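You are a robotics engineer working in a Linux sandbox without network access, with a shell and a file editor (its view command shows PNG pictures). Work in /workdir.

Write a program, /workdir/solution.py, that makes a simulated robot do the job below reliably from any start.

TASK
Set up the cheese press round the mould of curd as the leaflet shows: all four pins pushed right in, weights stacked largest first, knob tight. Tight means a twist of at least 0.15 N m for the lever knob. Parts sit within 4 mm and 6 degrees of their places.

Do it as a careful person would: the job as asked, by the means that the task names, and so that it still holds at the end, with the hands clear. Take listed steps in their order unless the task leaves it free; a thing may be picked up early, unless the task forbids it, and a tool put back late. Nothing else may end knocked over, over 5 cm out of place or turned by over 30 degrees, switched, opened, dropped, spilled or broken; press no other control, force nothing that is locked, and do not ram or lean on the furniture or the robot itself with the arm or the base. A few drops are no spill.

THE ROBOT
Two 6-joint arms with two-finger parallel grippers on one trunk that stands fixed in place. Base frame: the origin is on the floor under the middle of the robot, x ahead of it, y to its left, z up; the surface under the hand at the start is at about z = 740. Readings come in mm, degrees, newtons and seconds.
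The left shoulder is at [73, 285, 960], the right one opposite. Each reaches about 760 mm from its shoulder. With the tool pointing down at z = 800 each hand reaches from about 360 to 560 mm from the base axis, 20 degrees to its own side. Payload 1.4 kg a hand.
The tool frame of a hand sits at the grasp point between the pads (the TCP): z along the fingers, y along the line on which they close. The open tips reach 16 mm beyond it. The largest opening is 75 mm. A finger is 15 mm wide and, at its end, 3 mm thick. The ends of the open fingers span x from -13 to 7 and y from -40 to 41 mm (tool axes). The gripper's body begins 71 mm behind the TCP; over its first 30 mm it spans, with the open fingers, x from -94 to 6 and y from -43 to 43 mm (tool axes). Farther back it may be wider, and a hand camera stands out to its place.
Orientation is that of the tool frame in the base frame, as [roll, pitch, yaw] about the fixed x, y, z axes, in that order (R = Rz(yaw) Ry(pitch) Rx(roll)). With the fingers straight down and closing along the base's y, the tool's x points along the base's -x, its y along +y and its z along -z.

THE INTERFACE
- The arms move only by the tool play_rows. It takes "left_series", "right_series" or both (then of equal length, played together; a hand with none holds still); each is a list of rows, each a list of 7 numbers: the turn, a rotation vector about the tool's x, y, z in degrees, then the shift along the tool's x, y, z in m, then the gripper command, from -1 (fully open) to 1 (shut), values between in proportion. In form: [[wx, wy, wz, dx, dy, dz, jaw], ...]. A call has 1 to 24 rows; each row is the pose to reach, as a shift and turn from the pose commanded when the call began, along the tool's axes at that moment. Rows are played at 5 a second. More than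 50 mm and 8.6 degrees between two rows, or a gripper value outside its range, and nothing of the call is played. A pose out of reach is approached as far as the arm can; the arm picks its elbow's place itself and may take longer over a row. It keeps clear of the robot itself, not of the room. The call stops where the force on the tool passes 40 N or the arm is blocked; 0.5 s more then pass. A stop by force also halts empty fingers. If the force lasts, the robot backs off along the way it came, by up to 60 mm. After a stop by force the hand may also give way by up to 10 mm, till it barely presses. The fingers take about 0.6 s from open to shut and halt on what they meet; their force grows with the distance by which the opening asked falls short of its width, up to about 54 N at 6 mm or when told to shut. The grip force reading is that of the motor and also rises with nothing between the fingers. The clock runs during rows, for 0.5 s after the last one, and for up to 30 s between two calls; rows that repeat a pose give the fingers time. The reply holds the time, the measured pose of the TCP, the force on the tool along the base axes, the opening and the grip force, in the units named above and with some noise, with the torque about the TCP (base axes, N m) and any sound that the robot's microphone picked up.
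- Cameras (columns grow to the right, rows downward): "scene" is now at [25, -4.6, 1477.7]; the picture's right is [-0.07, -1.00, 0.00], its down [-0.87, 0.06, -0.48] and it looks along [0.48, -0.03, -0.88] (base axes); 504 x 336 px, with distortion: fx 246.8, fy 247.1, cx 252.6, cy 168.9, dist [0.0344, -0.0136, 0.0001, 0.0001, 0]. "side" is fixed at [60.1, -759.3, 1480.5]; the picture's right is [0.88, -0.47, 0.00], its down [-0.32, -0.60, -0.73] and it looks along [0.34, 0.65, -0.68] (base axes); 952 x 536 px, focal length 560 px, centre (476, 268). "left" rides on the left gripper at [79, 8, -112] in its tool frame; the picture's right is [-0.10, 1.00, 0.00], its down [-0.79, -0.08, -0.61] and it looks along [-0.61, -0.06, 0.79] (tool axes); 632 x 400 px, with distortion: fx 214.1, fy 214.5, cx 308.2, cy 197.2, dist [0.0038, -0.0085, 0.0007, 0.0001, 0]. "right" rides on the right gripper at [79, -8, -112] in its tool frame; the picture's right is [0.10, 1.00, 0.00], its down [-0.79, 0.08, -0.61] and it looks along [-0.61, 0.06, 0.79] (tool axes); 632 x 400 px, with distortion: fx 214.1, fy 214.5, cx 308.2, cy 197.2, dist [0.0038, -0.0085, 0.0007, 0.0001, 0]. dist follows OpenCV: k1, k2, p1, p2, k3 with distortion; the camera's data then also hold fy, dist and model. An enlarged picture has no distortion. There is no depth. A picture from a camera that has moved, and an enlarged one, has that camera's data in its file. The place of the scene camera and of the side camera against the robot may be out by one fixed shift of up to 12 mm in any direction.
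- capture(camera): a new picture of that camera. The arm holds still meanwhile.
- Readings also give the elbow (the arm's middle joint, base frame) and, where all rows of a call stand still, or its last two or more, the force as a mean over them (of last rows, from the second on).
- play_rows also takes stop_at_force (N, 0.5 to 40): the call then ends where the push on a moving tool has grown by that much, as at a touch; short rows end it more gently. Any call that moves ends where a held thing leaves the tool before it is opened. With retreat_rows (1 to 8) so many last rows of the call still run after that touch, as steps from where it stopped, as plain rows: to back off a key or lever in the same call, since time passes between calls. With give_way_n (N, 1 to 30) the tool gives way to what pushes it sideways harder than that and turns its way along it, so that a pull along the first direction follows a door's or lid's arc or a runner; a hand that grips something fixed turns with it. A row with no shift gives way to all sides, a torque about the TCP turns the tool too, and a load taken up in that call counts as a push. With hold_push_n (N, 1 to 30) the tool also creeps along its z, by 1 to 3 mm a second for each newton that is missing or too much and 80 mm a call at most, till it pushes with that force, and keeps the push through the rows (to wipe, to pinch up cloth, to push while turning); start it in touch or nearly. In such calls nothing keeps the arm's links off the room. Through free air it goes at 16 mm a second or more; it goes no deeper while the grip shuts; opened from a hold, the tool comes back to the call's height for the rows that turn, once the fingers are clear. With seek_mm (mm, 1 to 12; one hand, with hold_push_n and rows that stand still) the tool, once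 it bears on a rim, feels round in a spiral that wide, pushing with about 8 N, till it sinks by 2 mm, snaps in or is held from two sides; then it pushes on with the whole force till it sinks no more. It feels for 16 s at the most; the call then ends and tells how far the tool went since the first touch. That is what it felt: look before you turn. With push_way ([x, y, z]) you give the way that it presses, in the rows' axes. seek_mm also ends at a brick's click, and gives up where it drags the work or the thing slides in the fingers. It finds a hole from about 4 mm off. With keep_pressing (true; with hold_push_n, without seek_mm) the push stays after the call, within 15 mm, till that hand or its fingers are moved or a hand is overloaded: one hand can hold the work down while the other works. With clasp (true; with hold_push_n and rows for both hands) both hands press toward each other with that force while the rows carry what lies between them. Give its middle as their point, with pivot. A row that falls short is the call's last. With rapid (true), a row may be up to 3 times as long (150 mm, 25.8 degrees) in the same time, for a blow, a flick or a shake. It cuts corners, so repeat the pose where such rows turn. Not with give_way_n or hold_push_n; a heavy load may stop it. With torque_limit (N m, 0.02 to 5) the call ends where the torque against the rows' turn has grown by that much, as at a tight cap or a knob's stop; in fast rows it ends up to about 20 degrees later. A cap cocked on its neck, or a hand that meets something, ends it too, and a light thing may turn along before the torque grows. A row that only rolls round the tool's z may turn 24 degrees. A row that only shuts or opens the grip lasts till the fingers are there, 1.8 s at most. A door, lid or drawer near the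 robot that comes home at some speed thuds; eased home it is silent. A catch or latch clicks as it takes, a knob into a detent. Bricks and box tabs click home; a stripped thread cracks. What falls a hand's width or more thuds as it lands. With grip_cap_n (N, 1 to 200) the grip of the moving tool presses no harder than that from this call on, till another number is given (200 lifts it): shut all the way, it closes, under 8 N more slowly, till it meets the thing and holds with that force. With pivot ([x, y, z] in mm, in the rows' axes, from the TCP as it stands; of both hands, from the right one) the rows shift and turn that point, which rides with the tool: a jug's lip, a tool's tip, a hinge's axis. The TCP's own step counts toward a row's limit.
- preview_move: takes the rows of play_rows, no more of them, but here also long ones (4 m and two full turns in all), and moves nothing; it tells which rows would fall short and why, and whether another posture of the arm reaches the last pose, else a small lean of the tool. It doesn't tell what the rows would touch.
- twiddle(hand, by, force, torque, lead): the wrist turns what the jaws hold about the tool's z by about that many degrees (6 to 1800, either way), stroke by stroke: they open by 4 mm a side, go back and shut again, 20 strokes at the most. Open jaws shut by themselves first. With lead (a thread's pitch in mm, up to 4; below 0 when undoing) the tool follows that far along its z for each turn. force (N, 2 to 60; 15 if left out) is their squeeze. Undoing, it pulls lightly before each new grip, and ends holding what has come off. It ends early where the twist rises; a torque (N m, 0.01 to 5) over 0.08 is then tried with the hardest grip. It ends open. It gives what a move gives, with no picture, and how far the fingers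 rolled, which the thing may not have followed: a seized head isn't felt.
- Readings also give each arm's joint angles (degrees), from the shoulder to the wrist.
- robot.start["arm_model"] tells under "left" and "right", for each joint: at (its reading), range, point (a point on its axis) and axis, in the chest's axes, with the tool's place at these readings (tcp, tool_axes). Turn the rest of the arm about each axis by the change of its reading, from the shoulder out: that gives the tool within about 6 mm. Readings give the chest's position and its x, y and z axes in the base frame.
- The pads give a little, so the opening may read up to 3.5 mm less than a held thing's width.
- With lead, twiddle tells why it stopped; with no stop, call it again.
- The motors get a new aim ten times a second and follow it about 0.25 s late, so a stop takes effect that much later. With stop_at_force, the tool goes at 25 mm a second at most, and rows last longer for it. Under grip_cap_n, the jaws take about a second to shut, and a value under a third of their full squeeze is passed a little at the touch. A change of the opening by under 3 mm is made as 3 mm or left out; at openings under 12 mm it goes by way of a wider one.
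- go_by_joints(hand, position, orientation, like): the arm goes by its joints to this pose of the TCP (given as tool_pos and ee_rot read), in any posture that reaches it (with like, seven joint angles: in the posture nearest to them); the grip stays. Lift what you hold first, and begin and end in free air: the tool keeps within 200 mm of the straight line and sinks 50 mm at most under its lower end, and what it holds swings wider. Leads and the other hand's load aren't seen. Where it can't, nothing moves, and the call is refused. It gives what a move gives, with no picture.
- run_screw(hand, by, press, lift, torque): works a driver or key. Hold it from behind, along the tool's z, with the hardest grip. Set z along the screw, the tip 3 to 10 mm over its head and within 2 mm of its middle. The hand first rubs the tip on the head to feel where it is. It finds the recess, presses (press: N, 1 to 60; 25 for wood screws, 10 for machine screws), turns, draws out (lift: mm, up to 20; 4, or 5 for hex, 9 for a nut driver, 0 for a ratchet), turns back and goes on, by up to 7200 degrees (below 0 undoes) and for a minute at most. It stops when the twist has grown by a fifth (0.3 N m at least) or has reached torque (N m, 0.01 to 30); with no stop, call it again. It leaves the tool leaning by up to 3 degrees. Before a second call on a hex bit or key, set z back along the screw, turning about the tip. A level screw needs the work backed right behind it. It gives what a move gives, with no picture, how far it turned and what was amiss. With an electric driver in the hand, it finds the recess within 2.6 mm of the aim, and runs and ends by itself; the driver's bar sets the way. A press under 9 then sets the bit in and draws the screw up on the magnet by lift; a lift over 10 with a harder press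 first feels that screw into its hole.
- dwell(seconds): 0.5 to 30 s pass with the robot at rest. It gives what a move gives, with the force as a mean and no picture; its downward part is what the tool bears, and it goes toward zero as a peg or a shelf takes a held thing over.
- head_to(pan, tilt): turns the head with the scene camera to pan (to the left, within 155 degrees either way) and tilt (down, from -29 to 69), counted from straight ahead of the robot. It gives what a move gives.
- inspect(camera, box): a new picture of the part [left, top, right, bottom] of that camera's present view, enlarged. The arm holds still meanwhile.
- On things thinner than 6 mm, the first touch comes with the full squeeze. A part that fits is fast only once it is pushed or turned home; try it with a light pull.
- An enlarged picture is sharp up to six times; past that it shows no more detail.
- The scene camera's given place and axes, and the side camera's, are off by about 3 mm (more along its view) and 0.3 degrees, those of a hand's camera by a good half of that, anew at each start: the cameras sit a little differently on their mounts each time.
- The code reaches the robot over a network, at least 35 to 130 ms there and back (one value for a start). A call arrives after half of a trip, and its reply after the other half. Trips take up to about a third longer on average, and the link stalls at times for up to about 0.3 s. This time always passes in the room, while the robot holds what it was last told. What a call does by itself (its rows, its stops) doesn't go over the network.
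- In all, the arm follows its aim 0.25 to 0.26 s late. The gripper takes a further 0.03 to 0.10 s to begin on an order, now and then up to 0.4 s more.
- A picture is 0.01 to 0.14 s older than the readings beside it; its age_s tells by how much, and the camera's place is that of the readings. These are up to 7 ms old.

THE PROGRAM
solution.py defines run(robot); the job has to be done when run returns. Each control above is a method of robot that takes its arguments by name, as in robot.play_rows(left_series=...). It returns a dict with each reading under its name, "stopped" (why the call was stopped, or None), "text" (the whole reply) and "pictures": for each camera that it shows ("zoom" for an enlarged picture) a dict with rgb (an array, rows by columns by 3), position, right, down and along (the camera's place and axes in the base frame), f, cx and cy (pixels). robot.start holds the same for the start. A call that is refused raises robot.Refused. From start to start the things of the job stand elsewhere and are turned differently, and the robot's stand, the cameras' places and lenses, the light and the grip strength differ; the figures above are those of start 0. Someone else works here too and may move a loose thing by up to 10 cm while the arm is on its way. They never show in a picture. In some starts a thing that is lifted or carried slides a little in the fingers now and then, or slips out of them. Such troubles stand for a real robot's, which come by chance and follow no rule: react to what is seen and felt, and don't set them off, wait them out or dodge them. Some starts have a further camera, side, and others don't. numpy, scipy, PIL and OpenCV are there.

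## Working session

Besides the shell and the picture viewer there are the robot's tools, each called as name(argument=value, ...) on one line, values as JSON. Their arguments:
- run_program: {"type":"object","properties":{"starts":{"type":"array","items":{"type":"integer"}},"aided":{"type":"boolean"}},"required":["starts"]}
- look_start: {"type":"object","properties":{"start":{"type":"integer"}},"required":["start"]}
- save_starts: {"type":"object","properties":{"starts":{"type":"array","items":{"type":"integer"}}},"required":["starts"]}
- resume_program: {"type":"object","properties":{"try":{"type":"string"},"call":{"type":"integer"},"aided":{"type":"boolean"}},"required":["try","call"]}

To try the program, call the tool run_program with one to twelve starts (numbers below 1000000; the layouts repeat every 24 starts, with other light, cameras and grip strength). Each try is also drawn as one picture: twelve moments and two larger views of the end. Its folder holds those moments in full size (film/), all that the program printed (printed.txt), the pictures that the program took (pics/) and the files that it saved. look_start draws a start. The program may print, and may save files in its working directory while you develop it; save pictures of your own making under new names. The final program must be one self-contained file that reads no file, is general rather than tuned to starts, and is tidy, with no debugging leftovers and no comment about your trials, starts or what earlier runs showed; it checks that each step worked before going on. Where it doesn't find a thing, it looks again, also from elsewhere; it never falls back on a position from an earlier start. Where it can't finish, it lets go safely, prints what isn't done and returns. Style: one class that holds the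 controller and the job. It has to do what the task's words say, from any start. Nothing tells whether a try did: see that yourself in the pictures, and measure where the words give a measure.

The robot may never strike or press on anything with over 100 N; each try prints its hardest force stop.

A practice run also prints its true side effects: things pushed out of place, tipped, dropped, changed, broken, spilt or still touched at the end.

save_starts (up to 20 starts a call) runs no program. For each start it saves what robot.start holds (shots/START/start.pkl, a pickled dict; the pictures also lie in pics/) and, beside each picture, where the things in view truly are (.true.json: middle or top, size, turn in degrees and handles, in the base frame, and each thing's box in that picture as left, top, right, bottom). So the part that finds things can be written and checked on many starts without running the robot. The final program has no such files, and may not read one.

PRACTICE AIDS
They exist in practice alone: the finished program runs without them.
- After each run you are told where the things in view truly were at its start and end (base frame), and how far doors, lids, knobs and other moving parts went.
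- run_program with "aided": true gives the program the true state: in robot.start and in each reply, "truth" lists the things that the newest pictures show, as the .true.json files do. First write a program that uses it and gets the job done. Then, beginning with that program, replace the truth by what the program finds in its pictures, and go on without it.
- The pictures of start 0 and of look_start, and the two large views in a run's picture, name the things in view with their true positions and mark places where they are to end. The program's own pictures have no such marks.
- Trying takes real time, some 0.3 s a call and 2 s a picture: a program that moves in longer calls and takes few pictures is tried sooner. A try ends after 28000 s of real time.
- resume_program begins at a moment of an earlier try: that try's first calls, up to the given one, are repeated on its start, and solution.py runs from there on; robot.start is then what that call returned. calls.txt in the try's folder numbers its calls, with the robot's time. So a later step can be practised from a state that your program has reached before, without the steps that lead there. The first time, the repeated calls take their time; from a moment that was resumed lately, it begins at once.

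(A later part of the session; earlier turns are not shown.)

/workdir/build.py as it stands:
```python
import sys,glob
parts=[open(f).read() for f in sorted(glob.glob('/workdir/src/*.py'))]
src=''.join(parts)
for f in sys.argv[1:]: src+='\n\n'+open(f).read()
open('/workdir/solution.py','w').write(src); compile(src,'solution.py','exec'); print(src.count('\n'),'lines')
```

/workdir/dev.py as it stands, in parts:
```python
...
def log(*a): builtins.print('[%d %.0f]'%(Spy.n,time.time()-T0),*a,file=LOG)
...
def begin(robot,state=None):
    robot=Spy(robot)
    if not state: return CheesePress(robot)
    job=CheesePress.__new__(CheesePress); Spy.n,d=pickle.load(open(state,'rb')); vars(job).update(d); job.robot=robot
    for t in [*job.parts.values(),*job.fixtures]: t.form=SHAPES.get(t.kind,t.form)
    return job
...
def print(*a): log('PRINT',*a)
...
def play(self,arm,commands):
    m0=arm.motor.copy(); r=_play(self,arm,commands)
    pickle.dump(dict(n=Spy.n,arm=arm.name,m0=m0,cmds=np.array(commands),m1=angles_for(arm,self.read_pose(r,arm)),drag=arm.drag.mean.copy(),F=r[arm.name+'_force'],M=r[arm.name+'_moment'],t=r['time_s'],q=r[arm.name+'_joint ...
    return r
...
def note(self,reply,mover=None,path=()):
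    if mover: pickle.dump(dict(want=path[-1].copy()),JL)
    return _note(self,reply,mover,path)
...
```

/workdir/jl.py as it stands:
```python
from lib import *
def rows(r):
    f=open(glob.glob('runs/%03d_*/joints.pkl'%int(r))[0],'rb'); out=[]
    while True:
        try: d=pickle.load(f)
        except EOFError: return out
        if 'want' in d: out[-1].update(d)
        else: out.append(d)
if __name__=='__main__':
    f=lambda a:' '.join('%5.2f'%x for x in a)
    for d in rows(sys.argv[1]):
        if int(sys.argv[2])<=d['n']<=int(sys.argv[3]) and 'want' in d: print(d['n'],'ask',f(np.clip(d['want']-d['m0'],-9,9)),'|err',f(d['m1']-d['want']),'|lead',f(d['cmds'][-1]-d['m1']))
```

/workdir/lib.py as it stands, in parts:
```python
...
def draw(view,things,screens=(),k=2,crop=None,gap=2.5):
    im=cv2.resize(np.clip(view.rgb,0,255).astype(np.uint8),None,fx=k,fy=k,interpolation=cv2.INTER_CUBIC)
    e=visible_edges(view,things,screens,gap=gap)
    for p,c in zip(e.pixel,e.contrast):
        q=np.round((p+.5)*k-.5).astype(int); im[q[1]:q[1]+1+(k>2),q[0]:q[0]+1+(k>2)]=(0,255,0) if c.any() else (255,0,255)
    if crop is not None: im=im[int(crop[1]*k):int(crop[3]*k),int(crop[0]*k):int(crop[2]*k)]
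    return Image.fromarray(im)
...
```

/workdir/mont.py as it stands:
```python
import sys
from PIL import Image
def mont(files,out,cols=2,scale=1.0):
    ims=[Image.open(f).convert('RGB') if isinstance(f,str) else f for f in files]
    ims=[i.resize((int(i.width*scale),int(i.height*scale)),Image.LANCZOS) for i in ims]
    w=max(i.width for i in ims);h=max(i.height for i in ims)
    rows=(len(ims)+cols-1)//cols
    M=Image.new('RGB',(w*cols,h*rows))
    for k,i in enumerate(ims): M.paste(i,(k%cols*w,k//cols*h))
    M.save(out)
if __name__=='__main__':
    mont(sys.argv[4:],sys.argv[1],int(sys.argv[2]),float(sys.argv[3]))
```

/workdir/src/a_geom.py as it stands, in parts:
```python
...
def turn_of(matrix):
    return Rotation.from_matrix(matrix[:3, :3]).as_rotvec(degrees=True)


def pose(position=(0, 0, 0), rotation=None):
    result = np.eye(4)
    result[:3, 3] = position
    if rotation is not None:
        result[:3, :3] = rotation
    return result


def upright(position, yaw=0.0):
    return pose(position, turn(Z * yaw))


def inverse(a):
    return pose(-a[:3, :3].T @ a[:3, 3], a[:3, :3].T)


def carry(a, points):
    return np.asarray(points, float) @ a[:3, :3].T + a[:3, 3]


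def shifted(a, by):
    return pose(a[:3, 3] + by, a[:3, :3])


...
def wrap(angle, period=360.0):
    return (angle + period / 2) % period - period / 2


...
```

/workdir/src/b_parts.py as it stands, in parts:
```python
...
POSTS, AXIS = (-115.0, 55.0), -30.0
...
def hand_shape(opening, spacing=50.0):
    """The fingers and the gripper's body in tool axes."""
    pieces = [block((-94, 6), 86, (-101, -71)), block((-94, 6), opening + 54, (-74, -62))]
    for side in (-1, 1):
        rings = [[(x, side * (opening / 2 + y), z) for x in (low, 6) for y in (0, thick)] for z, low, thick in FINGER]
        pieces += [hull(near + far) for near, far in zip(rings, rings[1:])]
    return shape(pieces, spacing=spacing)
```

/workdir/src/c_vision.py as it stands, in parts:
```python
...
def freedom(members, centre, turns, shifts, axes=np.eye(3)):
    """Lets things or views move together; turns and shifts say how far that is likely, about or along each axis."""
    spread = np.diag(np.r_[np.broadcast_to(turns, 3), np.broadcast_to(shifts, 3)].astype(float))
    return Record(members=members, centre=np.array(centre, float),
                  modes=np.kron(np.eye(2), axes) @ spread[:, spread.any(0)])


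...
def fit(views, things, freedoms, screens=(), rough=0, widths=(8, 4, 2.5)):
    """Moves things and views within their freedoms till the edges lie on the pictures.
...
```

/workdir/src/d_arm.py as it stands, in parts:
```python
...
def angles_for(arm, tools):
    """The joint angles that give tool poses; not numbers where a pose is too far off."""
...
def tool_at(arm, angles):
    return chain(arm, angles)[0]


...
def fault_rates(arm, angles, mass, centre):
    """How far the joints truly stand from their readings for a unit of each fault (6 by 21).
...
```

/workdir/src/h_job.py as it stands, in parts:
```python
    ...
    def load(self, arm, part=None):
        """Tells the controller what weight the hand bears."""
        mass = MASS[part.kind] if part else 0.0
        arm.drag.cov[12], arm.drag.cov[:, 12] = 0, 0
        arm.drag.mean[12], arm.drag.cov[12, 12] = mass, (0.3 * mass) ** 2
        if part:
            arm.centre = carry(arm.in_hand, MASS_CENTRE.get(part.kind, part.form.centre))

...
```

```bash
cd /workdir && cat > d3.py <<'E'
def run(robot):
    job=begin(robot,'/workdir/runs/019_start0/S0155_above.pkl'); arm=job.arms[0]; out=[]
    hi=np.array([.38,1.33,0,.85,.42,.6]); lo=np.array([-.4,-1.8,-1.5,-.8,-1.25,-.45]); mid=(hi+lo)/2; F=(hi-lo)/2
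    q0=arm.motor.copy(); rng=np.random.default_rng(1); T0_=tool_at(arm,q0)
    def go(tag,cmds,want):
        m0=arm.motor.copy(); job.note(job.play(arm,cmds)); out.append((tag,m0,want,arm.motor.copy(),cmds[-1]))
    try:
        for k in range(16):
            want=angles_for(arm,shifted(T0_,rng.normal(size=3)*1.2)); d=want-arm.motor; w=np.sign(d)*(abs(d)>.04)
            go('ramp',[arm.motor+mid+w*F*.8]+[arm.motor+mid+w*F*(.8+.2*s)+d*s for s in(.25,.5,.75,1,1)],want)
        down=angles_for(arm,shifted(T0_,-Z*10))-angles_for(arm,shifted(T0_,Z*10)); log(down)
        for tag,L,prof in(('run',1.0,(.3,.55,.75,.9,1,1)),('slow',.6,(.12,.25,.38,.5,.62,.75,.88,1,1)),('fast',1.0,(.4,.8,1,1))):
            d=np.sign(down)*np.maximum(abs(down)*L,[.5,1,1,1,1,1]); w=np.sign(d)
            for k in range(12):
                want=angles_for(arm,shifted(T0_,rng.normal(size=3)*1.2))
                go(tag,[(want-d/2+mid-w*F)]+[want-d+mid-w*F]*2+[want-d+mid+w*F*.8]+[want-d+d*s+mid+w*F for s in prof],want)
    except Exception: log(traceback.format_exc())
    pickle.dump(out,open('out.pkl','wb'))
E
python build.py dev.py d3.py; cat > t20.py <<'E'
from lib import *
n,d=pickle.load(open('runs/019_start0/S0155_above.pkl','rb')); arm=d['arms'][0]
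O=pickle.load(open(glob.glob('runs/%s_*/out.pkl'%sys.argv[1])[0],'rb'))
for tag in dict.fromkeys(o[0] for o in O):
    R=[o for o in O if o[0]==tag]; E=np.array([o[3]-o[2] for o in R]); P=np.array([(tool_at(arm,o[3])-tool_at(arm,o[2]))[:3,3] for o in R])
    print(tag,'joint mean',E.mean(0),'sd',E.std(0),'pos mean',P.mean(0),'sd',P.std(0))
    if tag=='ramp':
        for o in R: print('  ',o[2]-o[1],o[3]-o[1])
E
```

```text
1753 lines
```

resume_program(try="019_start0", call=155)

```text
start 0: the program ran to its end; ended at 372 s after 52 calls; force stops 0; side effects: cheese guide is still touched; picture: runs/020_start0/film.png
truly, at the start (base frame, mm): press frame middle [471.0, -17.0, 850.0], turned -89.0 degrees; whey pan middle [515.0, 291.0, 750.0], turned -121.0 degrees; cheese mould middle [308.0, 165.0, 775.0], turned 63.0 degrees; follower disc middle [348.0, 341.0, 761.0], turned 83.0 degrees; guide bar middle [337.0, -82.0, 749.0], turned -93.0 degrees; plunger rod middle [274.0, 372.0, 777.0], turned -44.0 degrees; press lever middle [236.0, -82.0, 781.0], turned -100.0 degrees; steel pin middle [281.0, -327.0, 749.0], turned -88.0 degrees; steel pin middle [283.0, -369.0, 749.0], turned -88.0 degrees; steel pin middle [285.0, -410.0, 749.0], turned -88.0 degrees; steel pin middle [286.0, -452.0, 749.0], turned -88.0 degrees; black weight middle [399.0, -308.0, 746.0], turned -76.0 degrees; red weight middle [552.0, -390.0, 746.0], turned -73.0 degrees; green weight middle [561.0, -304.0, 746.0], turned -122.0 degrees; yellow weight middle [394.0, -385.0, 746.0], turned -98.0 degrees; lever knob middle [381.0, -446.0, 754.0], turned -92.0 degrees
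truly, at the end (base frame, mm): press frame middle [471.0, -17.0, 850.0], turned -89.0 degrees; whey pan middle [472.0, 13.0, 780.0], turned -150.0 degrees; cheese mould middle [472.0, 13.0, 809.0], turned 48.0 degrees; follower disc middle [471.0, 13.0, 835.0], turned 143.0 degrees; guide bar middle [466.0, 14.0, 999.0], turned -90.0 degrees; plunger rod middle [274.0, 372.0, 777.0], turned -44.0 degrees; press lever middle [236.0, -82.0, 781.0], turned -100.0 degrees; steel pin middle [281.0, -327.0, 749.0], turned -88.0 degrees; steel pin middle [283.0, -369.0, 749.0], turned -88.0 degrees; steel pin middle [285.0, -410.0, 749.0], turned -88.0 degrees; steel pin middle [286.0, -452.0, 749.0], turned -88.0 degrees; black weight middle [399.0, -308.0, 746.0], turned -76.0 degrees; red weight middle [552.0, -390.0, 746.0], turned -73.0 degrees; green weight middle [561.0, -304.0, 746.0], turned -122.0 degrees; yellow weight middle [394.0, -385.0, 746.0], turned -98.0 degrees; lever knob middle [381.0, -446.0, 754.0], turned -92.0 degrees
```

```bash
cd /workdir && cat runs/020_start0/log.txt; python t20.py 020
```

```text
[171 56] [ 0.  -1.6  7.3 -5.7  0.   0. ]
ramp joint mean [-0.03  0.15 -0.11  0.29  0.04  0.03] sd [0.11 0.19 0.39 0.35 0.12 0.15] pos mean [-0.63  0.19 -0.99] sd [0.72 0.94 1.4 ]
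   [ 0.14  0.04 -0.17  0.22 -0.06  0.15] [-0.    0.24 -0.19  0.48 -0.1   0.31]
   [ 0.03 -0.78  0.93 -0.66  0.08 -0.27] [-0.02 -0.51  0.43 -0.05  0.21 -0.09]
   [ 0.07  0.04  0.03 -0.44 -0.13 -0.17] [ 0.14 -0.09  0.4  -0.31 -0.26 -0.05]
   [-0.09  0.52 -1.05  0.14  0.13 -0.14] [-0.33  0.9  -1.15  0.64  0.12 -0.02]
   [ 0.14 -0.82  1.1  -1.13  0.05 -0.23] [ 0.25 -0.54  0.58 -0.44  0.39 -0.34]
   [ 0.02  0.19 -0.29 -0.27 -0.39  0.25] [-0.12  0.29 -0.06 -0.54 -0.18  0.18]
   [ 0.   -0.53  0.37  0.   -0.16 -0.09] [-0.04 -0.34  0.    0.48 -0.23 -0.32]
   [ 0.29 -0.12 -0.04  0.02 -0.03  0.51] [ 0.27 -0.14  0.15  0.08 -0.05  0.69]
   [-0.59 -0.52  1.06 -1.15  0.28 -0.86] [-0.53 -0.11  0.46 -0.47  0.33 -0.84]
   [ 0.39  0.15 -0.44  0.09 -0.25  0.48] [ 0.36  0.61 -0.9   0.8  -0.2   0.78]
   [ 0.03  0.59 -1.05 -0.24 -0.05 -0.31] [-0.16  0.87 -0.93 -0.29 -0.03 -0.32]
   [ 0.43 -0.45 -0.16  0.41 -0.12  0.28] [ 0.38 -0.49 -0.38  0.8  -0.21  0.17]
   [-0.45 -0.62  1.46 -1.28  0.3  -0.44] [-0.42 -0.47  0.97 -0.76  0.43 -0.54]
   [ 0.06 -0.07  0.59 -0.64 -0.18  0.21] [ 0.26  0.    0.08 -0.15 -0.08  0.3 ]
   [-0.17 -0.12  0.42 -0.33 -0.11 -0.07] [-0.26 -0.36  0.92 -0.69 -0.17 -0.27]
   [ 0.24  0.13 -0.21  0.28 -0.    0.36] [ 0.32  0.14  0.38  0.07 -0.01  0.43]
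run joint mean [-0.04  0.18 -0.42  0.31  0.    0.05] sd [0.07 0.17 0.31 0.26 0.07 0.13] pos mean [-0.02 -0.32  0.45] sd [0.45 0.33 0.53]
slow joint mean [-0.06  0.13 -0.42  0.34  0.01 -0.  ] sd [0.05 0.2  0.38 0.33 0.05 0.09] pos mean [-0.27 -0.4   0.84] sd [0.35 0.3  0.47]
fast joint mean [-0.06  0.29 -0.73  0.66  0.01  0.12] sd [0.07 0.21 0.37 0.3  0.06 0.13] pos mean [-0.38 -0.3   0.83] sd [0.36 0.44 0.38]
```

```bash
cd /workdir && cat > t21.py <<'E'
from lib import *
n,d=pickle.load(open('runs/019_start0/S0155_above.pkl','rb')); arm=d['arms'][0]; P=d['parts']
V=pickle.load(open('runs/019_start0/views.pkl','rb'))
import jl; r=jl.rows(19)[-1]
q=r['m1']; T=tool_at(arm,q+fault_rates(arm,q,.1,arm.centre)@arm.faults.mean); bar=P['bar']; bar.pose=T@arm.in_hand; fr=P['frame']
hand=Record(form=hand_shape(49),pose=T)
rel=lambda:print((inverse(fr.pose)@bar.pose)[:3,3]-[AXIS,0,220],wrap(turn_of(inverse(fr.pose)@bar.pose),180))
rel(); print('truth',carry(inverse(upright((471,-17,740),-89)),(468,11,983))-[AXIS,0,220])
for vs in (V[:1],V[1:],V):
    C=fit(vs,[fr,bar],[freedom(V,(450,0,900),.1,2),freedom([bar],bar.pose[:3,3],1,3)],[hand],2,(6,4,2.5)); rel(); print(np.sqrt(np.diag(C))[6:]*[1,1,1,3,3,3],fr.support,bar.support,vs[0].focal)
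mont([draw(v,[fr,bar],[hand],k=3) for v in V[:1]],'v/a.png',1)
E
python t21.py
```

```text
[ 1.39  0.2  19.46] [-0.17 -0.08 -0.15]
truth [ 1.95 -2.51 23.  ]
[ 1.93 -0.66 21.5 ] [-0.02 -0.8  -0.52]
[0.21 0.16 0.19 0.33 0.09 0.38] 0.6578821926645894 0.7373680638131327 [1210. 1210.]
[ 1.94  0.31 20.02] [ 0.11 -1.14 -0.55]
[0.39 0.32 0.35 0.62 0.18 0.7 ] 0.7566602462323242 0.6971592659307149 [721.5 721.5]
[ 1.91 -0.53 21.07] [-0.01 -1.02 -0.61]
[0.19 0.14 0.17 0.29 0.08 0.33] 0.7076107559062944 0.7222208420534942 [1210. 1210.]
```

View /workdir/v/a.png

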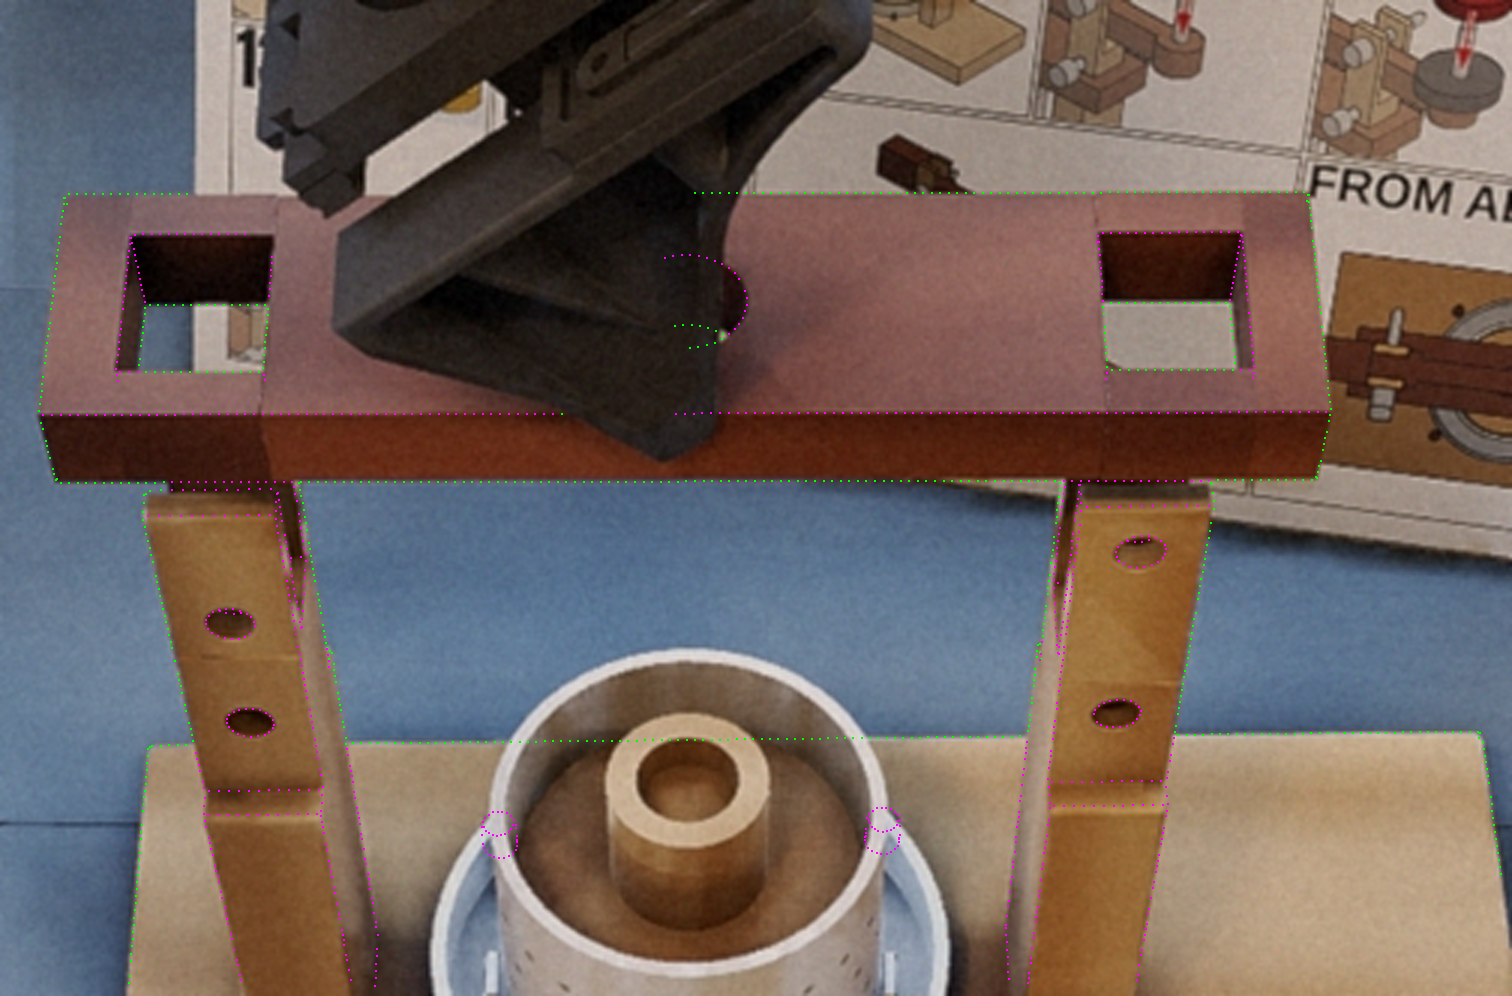

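```bash
cd /workdir && ls && wc -l src/*.py && cat src/a_geom.py src/b_parts.py
```

```text
S.pkl
S2.pkl
an1.py
build.py
d1.py
d2.py
d3.py
dev.py
dims.py
jl.py
kin.py
lib.py
meas.py
mk.sh
mont.py
o1.txt
pics
res.pkl
runs
shots
show.py
solution.py
src
start0
t1.py
t10.py
t11.py
t12.py
t13.py
t14.py
t15.py
t16.py
t17.py
t18.py
t19.py
t2.py
t20.py
t21.py
t3.py
t4.py
t5.py
t6.py
t7.py
t8.py
t9.py
truths.txt
v
  233 src/a_geom.py
   78 src/b_parts.py
  202 src/c_vision.py
  116 src/d_arm.py
  333 src/e_plan.py
  149 src/f_search.py
  248 src/g_control.py
  283 src/h_job.py
 1642 total
"""Sets up a lever cheese press with two soft arms.

The parts are known by their shapes. Their outlines are fitted to the pictures of the head's camera to lay
out the table, and to those of the hands' cameras to tell where a hand and what it holds truly are.
Lengths are in mm, poses are 4 x 4 matrices in the base frame, angles are in degrees unless said otherwise.
"""
import itertools
from types import SimpleNamespace as Record

import cv2
import numpy as np
from scipy.ndimage import distance_transform_edt
from scipy.sparse.csgraph import dijkstra
from scipy.spatial import ConvexHull
from scipy.spatial.transform import Rotation

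X, Y, Z = np.eye(3)
TABLE = 740.0
Trouble = type("Trouble", (Exception,), {"__doc__": "A step went wrong and has to be taken up anew."})


# ---------------------------------------------------------------------------------------------- poses

def unit(v):
    return v / (np.linalg.norm(v, axis=-1, keepdims=True) + 1e-12)


def turn(vector):
    """The matrix of a rotation vector given in degrees."""
    return cv2.Rodrigues(np.radians(np.asarray(vector, float)))[0]


def turn_of(matrix):
    return Rotation.from_matrix(matrix[:3, :3]).as_rotvec(degrees=True)


def pose(position=(0, 0, 0), rotation=None):
    result = np.eye(4)
    result[:3, 3] = position
    if rotation is not None:
        result[:3, :3] = rotation
    return result


def upright(position, yaw=0.0):
    return pose(position, turn(Z * yaw))


def inverse(a):
    return pose(-a[:3, :3].T @ a[:3, 3], a[:3, :3].T)


def carry(a, points):
    return np.asarray(points, float) @ a[:3, :3].T + a[:3, 3]


def shifted(a, by):
    return pose(a[:3, 3] + by, a[:3, :3])


def about(centre, vector):
    """The motion that turns by a rotation vector about a point."""
    rotation = turn(vector)
    return pose(centre - rotation @ centre, rotation)


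def between(a, b, share):
    return pose(a[:3, 3] + share * (b[:3, 3] - a[:3, 3]), turn(share * turn_of(b @ inverse(a))) @ a[:3, :3])


def apart(a, b):
    """The distance and the angle between two poses."""
    return np.linalg.norm(a[:3, 3] - b[:3, 3]), np.linalg.norm(turn_of(a @ inverse(b)))


def bearing(vector):
    return np.degrees(np.arctan2(vector[1], vector[0]))


def wrap(angle, period=360.0):
    return (angle + period / 2) % period - period / 2


def angle_between(a, b):
    return np.degrees(np.arccos(np.clip(unit(a) @ unit(b), -1, 1)))


# --------------------------------------------------------------------------------------------- shapes

# Colours are given against the table's: brightness, red over blue and green over both, in logarithms.
COLOURS = dict(table=(0, 0, 0), room=(0.2, 0.4, 0.03), wood=(0, 0.6, 0.04), brown=(-0.3, 0.57, -0.14),
               white=(0, 0.35, 0), steel=(0.15, 0.17, -0.03), curd=(0.1, 0.55, 0.08), black=(-0.45, 0.06, -0.05),
               red=(-0.2, 0.7, -0.42), green=(-0.2, 0.04, 0.33), yellow=(0.12, 0.62, 0.16))
COLOUR = {name: index for index, name in enumerate(COLOURS)}


def hull(corners, colour="black"):
    planes = np.unique(ConvexHull(corners).equations.round(6), axis=0)
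    return Record(planes=planes, corners=np.asarray(corners, float), colour=COLOUR[colour], straight=False, rounded=0)


def block(x, y, z, colour="black", rounded=0.0):
    """A box by its spans; a single number is a width about zero."""
    spans = [sorted(s) if np.ndim(s) else [-s / 2, s / 2] for s in (x, y, z)]
    planes = np.array([[*(sign * axis), -sign * span[sign > 0]]
                       for axis, span in zip(np.eye(3), spans) for sign in (-1, 1)])
    return Record(planes=planes, corners=np.array(list(itertools.product(*spans)), float),
                  colour=COLOUR[colour], straight=True, rounded=rounded)


def rod(radius, span, colour="black", at=(0, 0, 0), axis=Z, rounded=(0, 0)):
    """A cylinder along an axis through a point; the rims of its two ends may be rounded."""
    side = Y if axis[0] else X
    frame = pose(at, np.c_[side, np.cross(axis, side), axis])
    corners = carry(frame, list(itertools.product((-radius, radius), (-radius, radius), span)))
    return Record(planes=None, radius=radius, span=span, frame=frame, back=inverse(frame), rounded=rounded,
                  corners=corners, colour=COLOUR[colour])


def piece_distance(piece, points):
    if piece.planes is not None:
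        over = piece.planes[:, :3] @ points.T + piece.planes[:, 3:]
        if not piece.straight:
            return over.max(0)
    else:
        x, y, z = piece.back[:3, :3] @ points.T + piece.back[:3, 3:]
        over = np.array([np.sqrt(x * x + y * y) - piece.radius, np.maximum(piece.span[0] - z, z - piece.span[1])])
    return np.sqrt((np.maximum(over, 0) ** 2).sum(0)) + np.minimum(over.max(0), 0)


def distance(form, points):
    """The signed distance of points from a shape, in the shape's own axes."""
    result = np.min([piece_distance(piece, points) for piece in form.pieces], axis=0)
    for cut in form.cuts:
        result = np.maximum(result, -piece_distance(cut, points))
    return result


def piece_crossing(piece, origin, rays):
    """Where rays enter and leave a convex piece; they miss it where entering comes later."""
    if piece.planes is not None:
        rate = piece.planes[:, :3] @ rays.T + 1e-12
        at = -(piece.planes @ np.r_[origin, 1])[:, None] / rate
        return np.where(rate < 0, at, -np.inf).max(0), np.where(rate > 0, at, np.inf).min(0)
    start, way = carry(piece.back, origin), piece.back[:3, :3] @ rays.T + 1e-12
    square, along = (way[:2] ** 2).sum(0), start[:2] @ way[:2]
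    gap = along ** 2 - square * (start[:2] @ start[:2] - piece.radius ** 2)
    root = np.sqrt(np.maximum(gap, 0))
    ends = (np.array(piece.span)[:, None] - start[2]) / way[2]
    enter, leave = np.maximum((-along - root) / square, ends.min(0)), np.minimum((root - along) / square, ends.max(0))
    return np.where(gap > 0, enter, np.inf), leave


def cast(things, origin, rays):
    """How far each unit ray goes, and the colour that it meets."""
    reach = np.where(rays[:, 2] < -0.05, (TABLE - origin[2]) / np.minimum(rays[:, 2], -0.05), 1e4)
    colour = np.where(reach < 1e4, COLOUR["table"], COLOUR["room"])
    reach = np.full(len(rays), 1e4)
    for thing in things:
        form, start, way = thing.form, carry(inverse(thing.pose), origin), rays @ thing.pose[:3, :3]
        toward = form.centre - start
        near = np.flatnonzero(toward @ toward - (way @ toward) ** 2 < form.radius ** 2)
        if not len(near):
            continue
        way = way[near]
        gaps = [piece_crossing(cut, start, way) for cut in form.cuts]
        for piece in form.pieces:
            enter, leave = piece_crossing(piece, start, way)
            for gap_in, gap_out in gaps:
                enter = np.where((gap_in <= enter) & (enter < gap_out), gap_out, enter)
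            first = (enter < leave) & (enter > 0) & (enter < reach[near])
            reach[near[first]], colour[near[first]] = enter[first], piece.colour
    return reach, colour


def steps(low, high, spacing):
    count = max(1, round((high - low) / spacing))
    return low + (np.arange(count) + 0.5) * (high - low) / count


def piece_edges(piece, spacing):
    """Points on a piece's edges, each with the edge's direction, its two faces' normals and its rounding."""
    rows = []
    if piece.planes is None:
        axes = piece.frame[:3, :3]
        for end, rounded, face in zip(piece.span, piece.rounded, (-Z, Z)):
            for angle in steps(0, 2 * np.pi, min(spacing / piece.radius, 0.3)):
                out = np.array([np.cos(angle), np.sin(angle), 0])
                rows.append(np.r_[carry(piece.frame, out * piece.radius + Z * end), axes @ np.cross(Z, out),
                                  axes @ out, axes @ face, rounded])
    else:
        touching = np.abs(piece.corners @ piece.planes[:, :3].T + piece.planes[:, 3]) < 1e-2
        for i, j in itertools.combinations(range(len(piece.planes)), 2):
            ends, faces = piece.corners[touching[:, i] & touching[:, j]], piece.planes[[i, j], :3]
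            if len(ends) == 2 and faces[0] @ faces[1] < 0.8:
                way, length = unit(ends[1] - ends[0]), np.linalg.norm(ends[1] - ends[0])
                rows += [np.r_[ends[0] + along * way, way, *faces, piece.rounded] for along in steps(0, length, spacing)]
    return np.array(rows, float).reshape(-1, 13)


def shape(pieces, cuts=(), rims=(), spacing=1.5):
    """A solid made of pieces less cuts, with points along its true edges; rims add only their edges."""
    form = Record(pieces=list(pieces), cuts=list(cuts), spacing=spacing)
    corners = np.vstack([piece.corners for piece in pieces])
    form.low, form.high = corners.min(0), corners.max(0)
    form.centre, form.radius = (form.low + form.high) / 2, np.linalg.norm(form.high - form.low) / 2
    rows = np.vstack([piece_edges(piece, spacing) for piece in [*pieces, *cuts, *rims]])
    filled = sum(distance(form, rows[:, :3] + 0.2 * (i * rows[:, 6:9] + j * rows[:, 9:12])) < 0
                 for i in (-1, 1) for j in (-1, 1))
    rows[filled != 1, 12] = 0
    form.edges = rows[filled % 2 == 1]
    return form


def outline(form, eye):
    """A shape's edges as seen from the eye: points as if sharp, points as rounded, and directions."""
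    sharp, tangent, rounded = form.edges[:, :3], form.edges[:, 3:6], form.edges[:, 12:]
    corner = form.edges[:, 6:9] + form.edges[:, 9:12]
    grazing = unit(np.cross(sharp - eye, tangent))
    lean = (grazing * corner).sum(1, keepdims=True)
    bulge = np.where(np.abs(lean) > 1, grazing * np.sign(lean), unit(corner))
    rows = [np.c_[sharp, sharp + rounded * (bulge - corner), tangent]]
    for piece in form.pieces:
        if piece.planes is None:
            local, axes = carry(piece.back, eye), piece.frame[:3, :3]
            spread = np.arccos(min(piece.radius / (np.hypot(*local[:2]) + 1e-9), 1))
            heights = steps(piece.span[0] + piece.rounded[0], piece.span[1] - piece.rounded[1], form.spacing)
            for angle in np.arctan2(local[1], local[0]) + np.array([-spread, spread]):
                out = np.array([np.cos(angle), np.sin(angle), 0])
                line = carry(piece.frame, out * piece.radius + np.outer(heights, Z))
                line = line[np.abs(distance(form, line + 0.2 * axes @ out) - 0.2) < 0.1]
                rows.append(np.c_[line, line, np.tile(axes[:, 2], (len(line), 1))])
    return np.split(np.vstack(rows), 3, axis=1)


# ---------------------------------------------------------------------------------------------- parts
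# Each part has its origin in the middle of its underside. The frame's x runs toward the long end of its base,
# and its front, where the pins go in, faces its -y. A pin has its origin in its middle, and x toward its tip.

BASE_TOP, SHOULDER, POST_TOP = 26.0, 134.0, 220.0
POSTS, AXIS = (-115.0, 55.0), -30.0
HOLES = ((POSTS[0], 157.0), (POSTS[1], 157.0), (POSTS[0], 188.3), (POSTS[1], 207.0))
PIVOT, SPINDLE, LEVER_HEIGHT = -93.6, 141.4, 19.0
WEIGHTS = dict(black=28.0, red=25.0, green=22.0, yellow=19.0)
FINGER = np.array([(-62, -84, 27), (-38, -38, 20), (-8, -16, 7.5), (16, -4, 2.5)])  # z, least x and thickness


def frame_shape():
    pieces, cuts, rims = [block(320, 150, (0, BASE_TOP), "wood", 1.0)], [], []
    for x, floor in zip(POSTS, (178, 167.5)):
        span = (x - 12, x + 12)
        pieces += [block(span, 42, (BASE_TOP, SHOULDER), "wood", 1.0), block(span, 30, (SHOULDER, floor), "wood")]
        pieces += [block(span, (9 * side, 15 * side), (floor, POST_TOP), "wood") for side in (-1, 1)]
    pieces += [rod(4, (BASE_TOP, 35), "brown", (AXIS + i, j, 0), rounded=(0, 2)) for i in (-45, 45) for j in (-45, 45)]
    for x, z in HOLES:
        cuts.append(rod(4.6, (-30, 30), at=(x, 0, z), axis=Y))
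        rims += [rod(4.6, (-half, half), at=(x, 0, z), axis=Y) for half in (9, 15)]
    return shape(pieces, cuts, rims, spacing=2.0)


def cup_shape(radius, height, floor, colour):
    return shape([rod(radius, (0, height), colour)], [rod(radius - 3.1, (floor, 99))], [rod(radius - 3.1, (-9, height))])


def bar_shape():
    holes = [[rod(10.6, z)] + [block((x - 12.6, x + 12.6), 31.2, z) for x in (-85, 85)] for z in ((-9, 30), (0, 18))]
    return shape([block(220, 50, (0, 18), "brown")], *holes)


def lever_shape():
    beam, end = (0, LEVER_HEIGHT), (SPINDLE, 0, 0)
    return shape([block((-157.5, -106.5), 30, (0, 35.6), "brown", 1.0), block((-106.5, SPINDLE), 16, beam, "brown", 0.4),
                  block((-80.7, -72.7), 26, beam, "brown", 0.4), rod(16, beam, "brown", end),
                  rod(5, (LEVER_HEIGHT, 68), "steel", end), rod(3.8, (68, 82), "steel", end, rounded=(0, 0.7))],
                 *[[rod(4.6, (-half, half), at=(PIVOT, 0, 9.3), axis=Y)] for half in (20, 8)])


def knob_shape():
    lobes = [rod(5.1, (17, 29), at=turn(Z * angle) @ X * 11.7, rounded=(1, 1)) for angle in range(0, 360, 60)]
    return shape([rod(8.7, (0, 17)), rod(14, (17, 29), rounded=(1, 1)), *lobes], spacing=1.0)


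SHAPES = dict(
    frame=frame_shape(), bar=bar_shape(), lever=lever_shape(), knob=knob_shape(),
    pan=cup_shape(58, 20, 3.5, "steel"), mould=cup_shape(42, 70, 41.5, "white"),
    follower=shape([rod(38, (0, 10), "wood", rounded=(1.8, 1.8)), rod(17, (10, 42), "wood")],
                   [rod(10.6, (34, 99))], [rod(10.6, (-9, 42))]),
    plunger=shape([rod(10, (0, 74), "wood", rounded=(1.2, 1.2))]),
    pin=shape([rod(8, (-35, -21.3), "steel", axis=X, rounded=(0.7, 0.5)),
               rod(4, (-21.3, 35), "steel", axis=X, rounded=(0, 2.8))], spacing=1.0),
    rack=shape([block((-21.2, 32.2), 166, (0, 4), "wood")]),
    leaflet=shape([hull([(x, y, z) for y in (-210, 210) for x, z in ((0, 0), (140, 0), (140, 263))], "white")], spacing=6.0),
    unseen=shape([block((360, 900), 1600, (TABLE, 965))], spacing=500),
    robot=shape([block((-95, 168), 856, (780, 848)), rod(45, (840, 1500), at=(-45, 0, 0)),
                 *[rod(50, (840, 1010), at=(60, y, 0)) for y in (-300, 300)]], spacing=500),
    **{name: shape([rod(radius, (0, 12), name)], [rod(5.5, (-9, 20))], [rod(5.5, (0, 12))], spacing=1.0)
       for name, radius in WEIGHTS.items()})


RACK_PLACES = [pose((0, y, 9)) for y in (-62.3, -20.8, 20.8, 62.3)]
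SHAPES["full rack"] = shape([block((-21.2, 32.2), 166, (0, 4), "wood")] + [
    rod(radius, span, "steel", place[:3, 3], X) for place in RACK_PLACES for radius, span in ((8, (-35, -21.3)), (4, (-21.3, 35)))])


def hand_shape(opening, spacing=50.0):
    """The fingers and the gripper's body in tool axes."""
    pieces = [block((-94, 6), 86, (-101, -71)), block((-94, 6), opening + 54, (-74, -62))]
    for side in (-1, 1):
        rings = [[(x, side * (opening / 2 + y), z) for x in (low, 6) for y in (0, thick)] for z, low, thick in FINGER]
        pieces += [hull(near + far) for near, far in zip(rings, rings[1:])]
    return shape(pieces, spacing=spacing)
```

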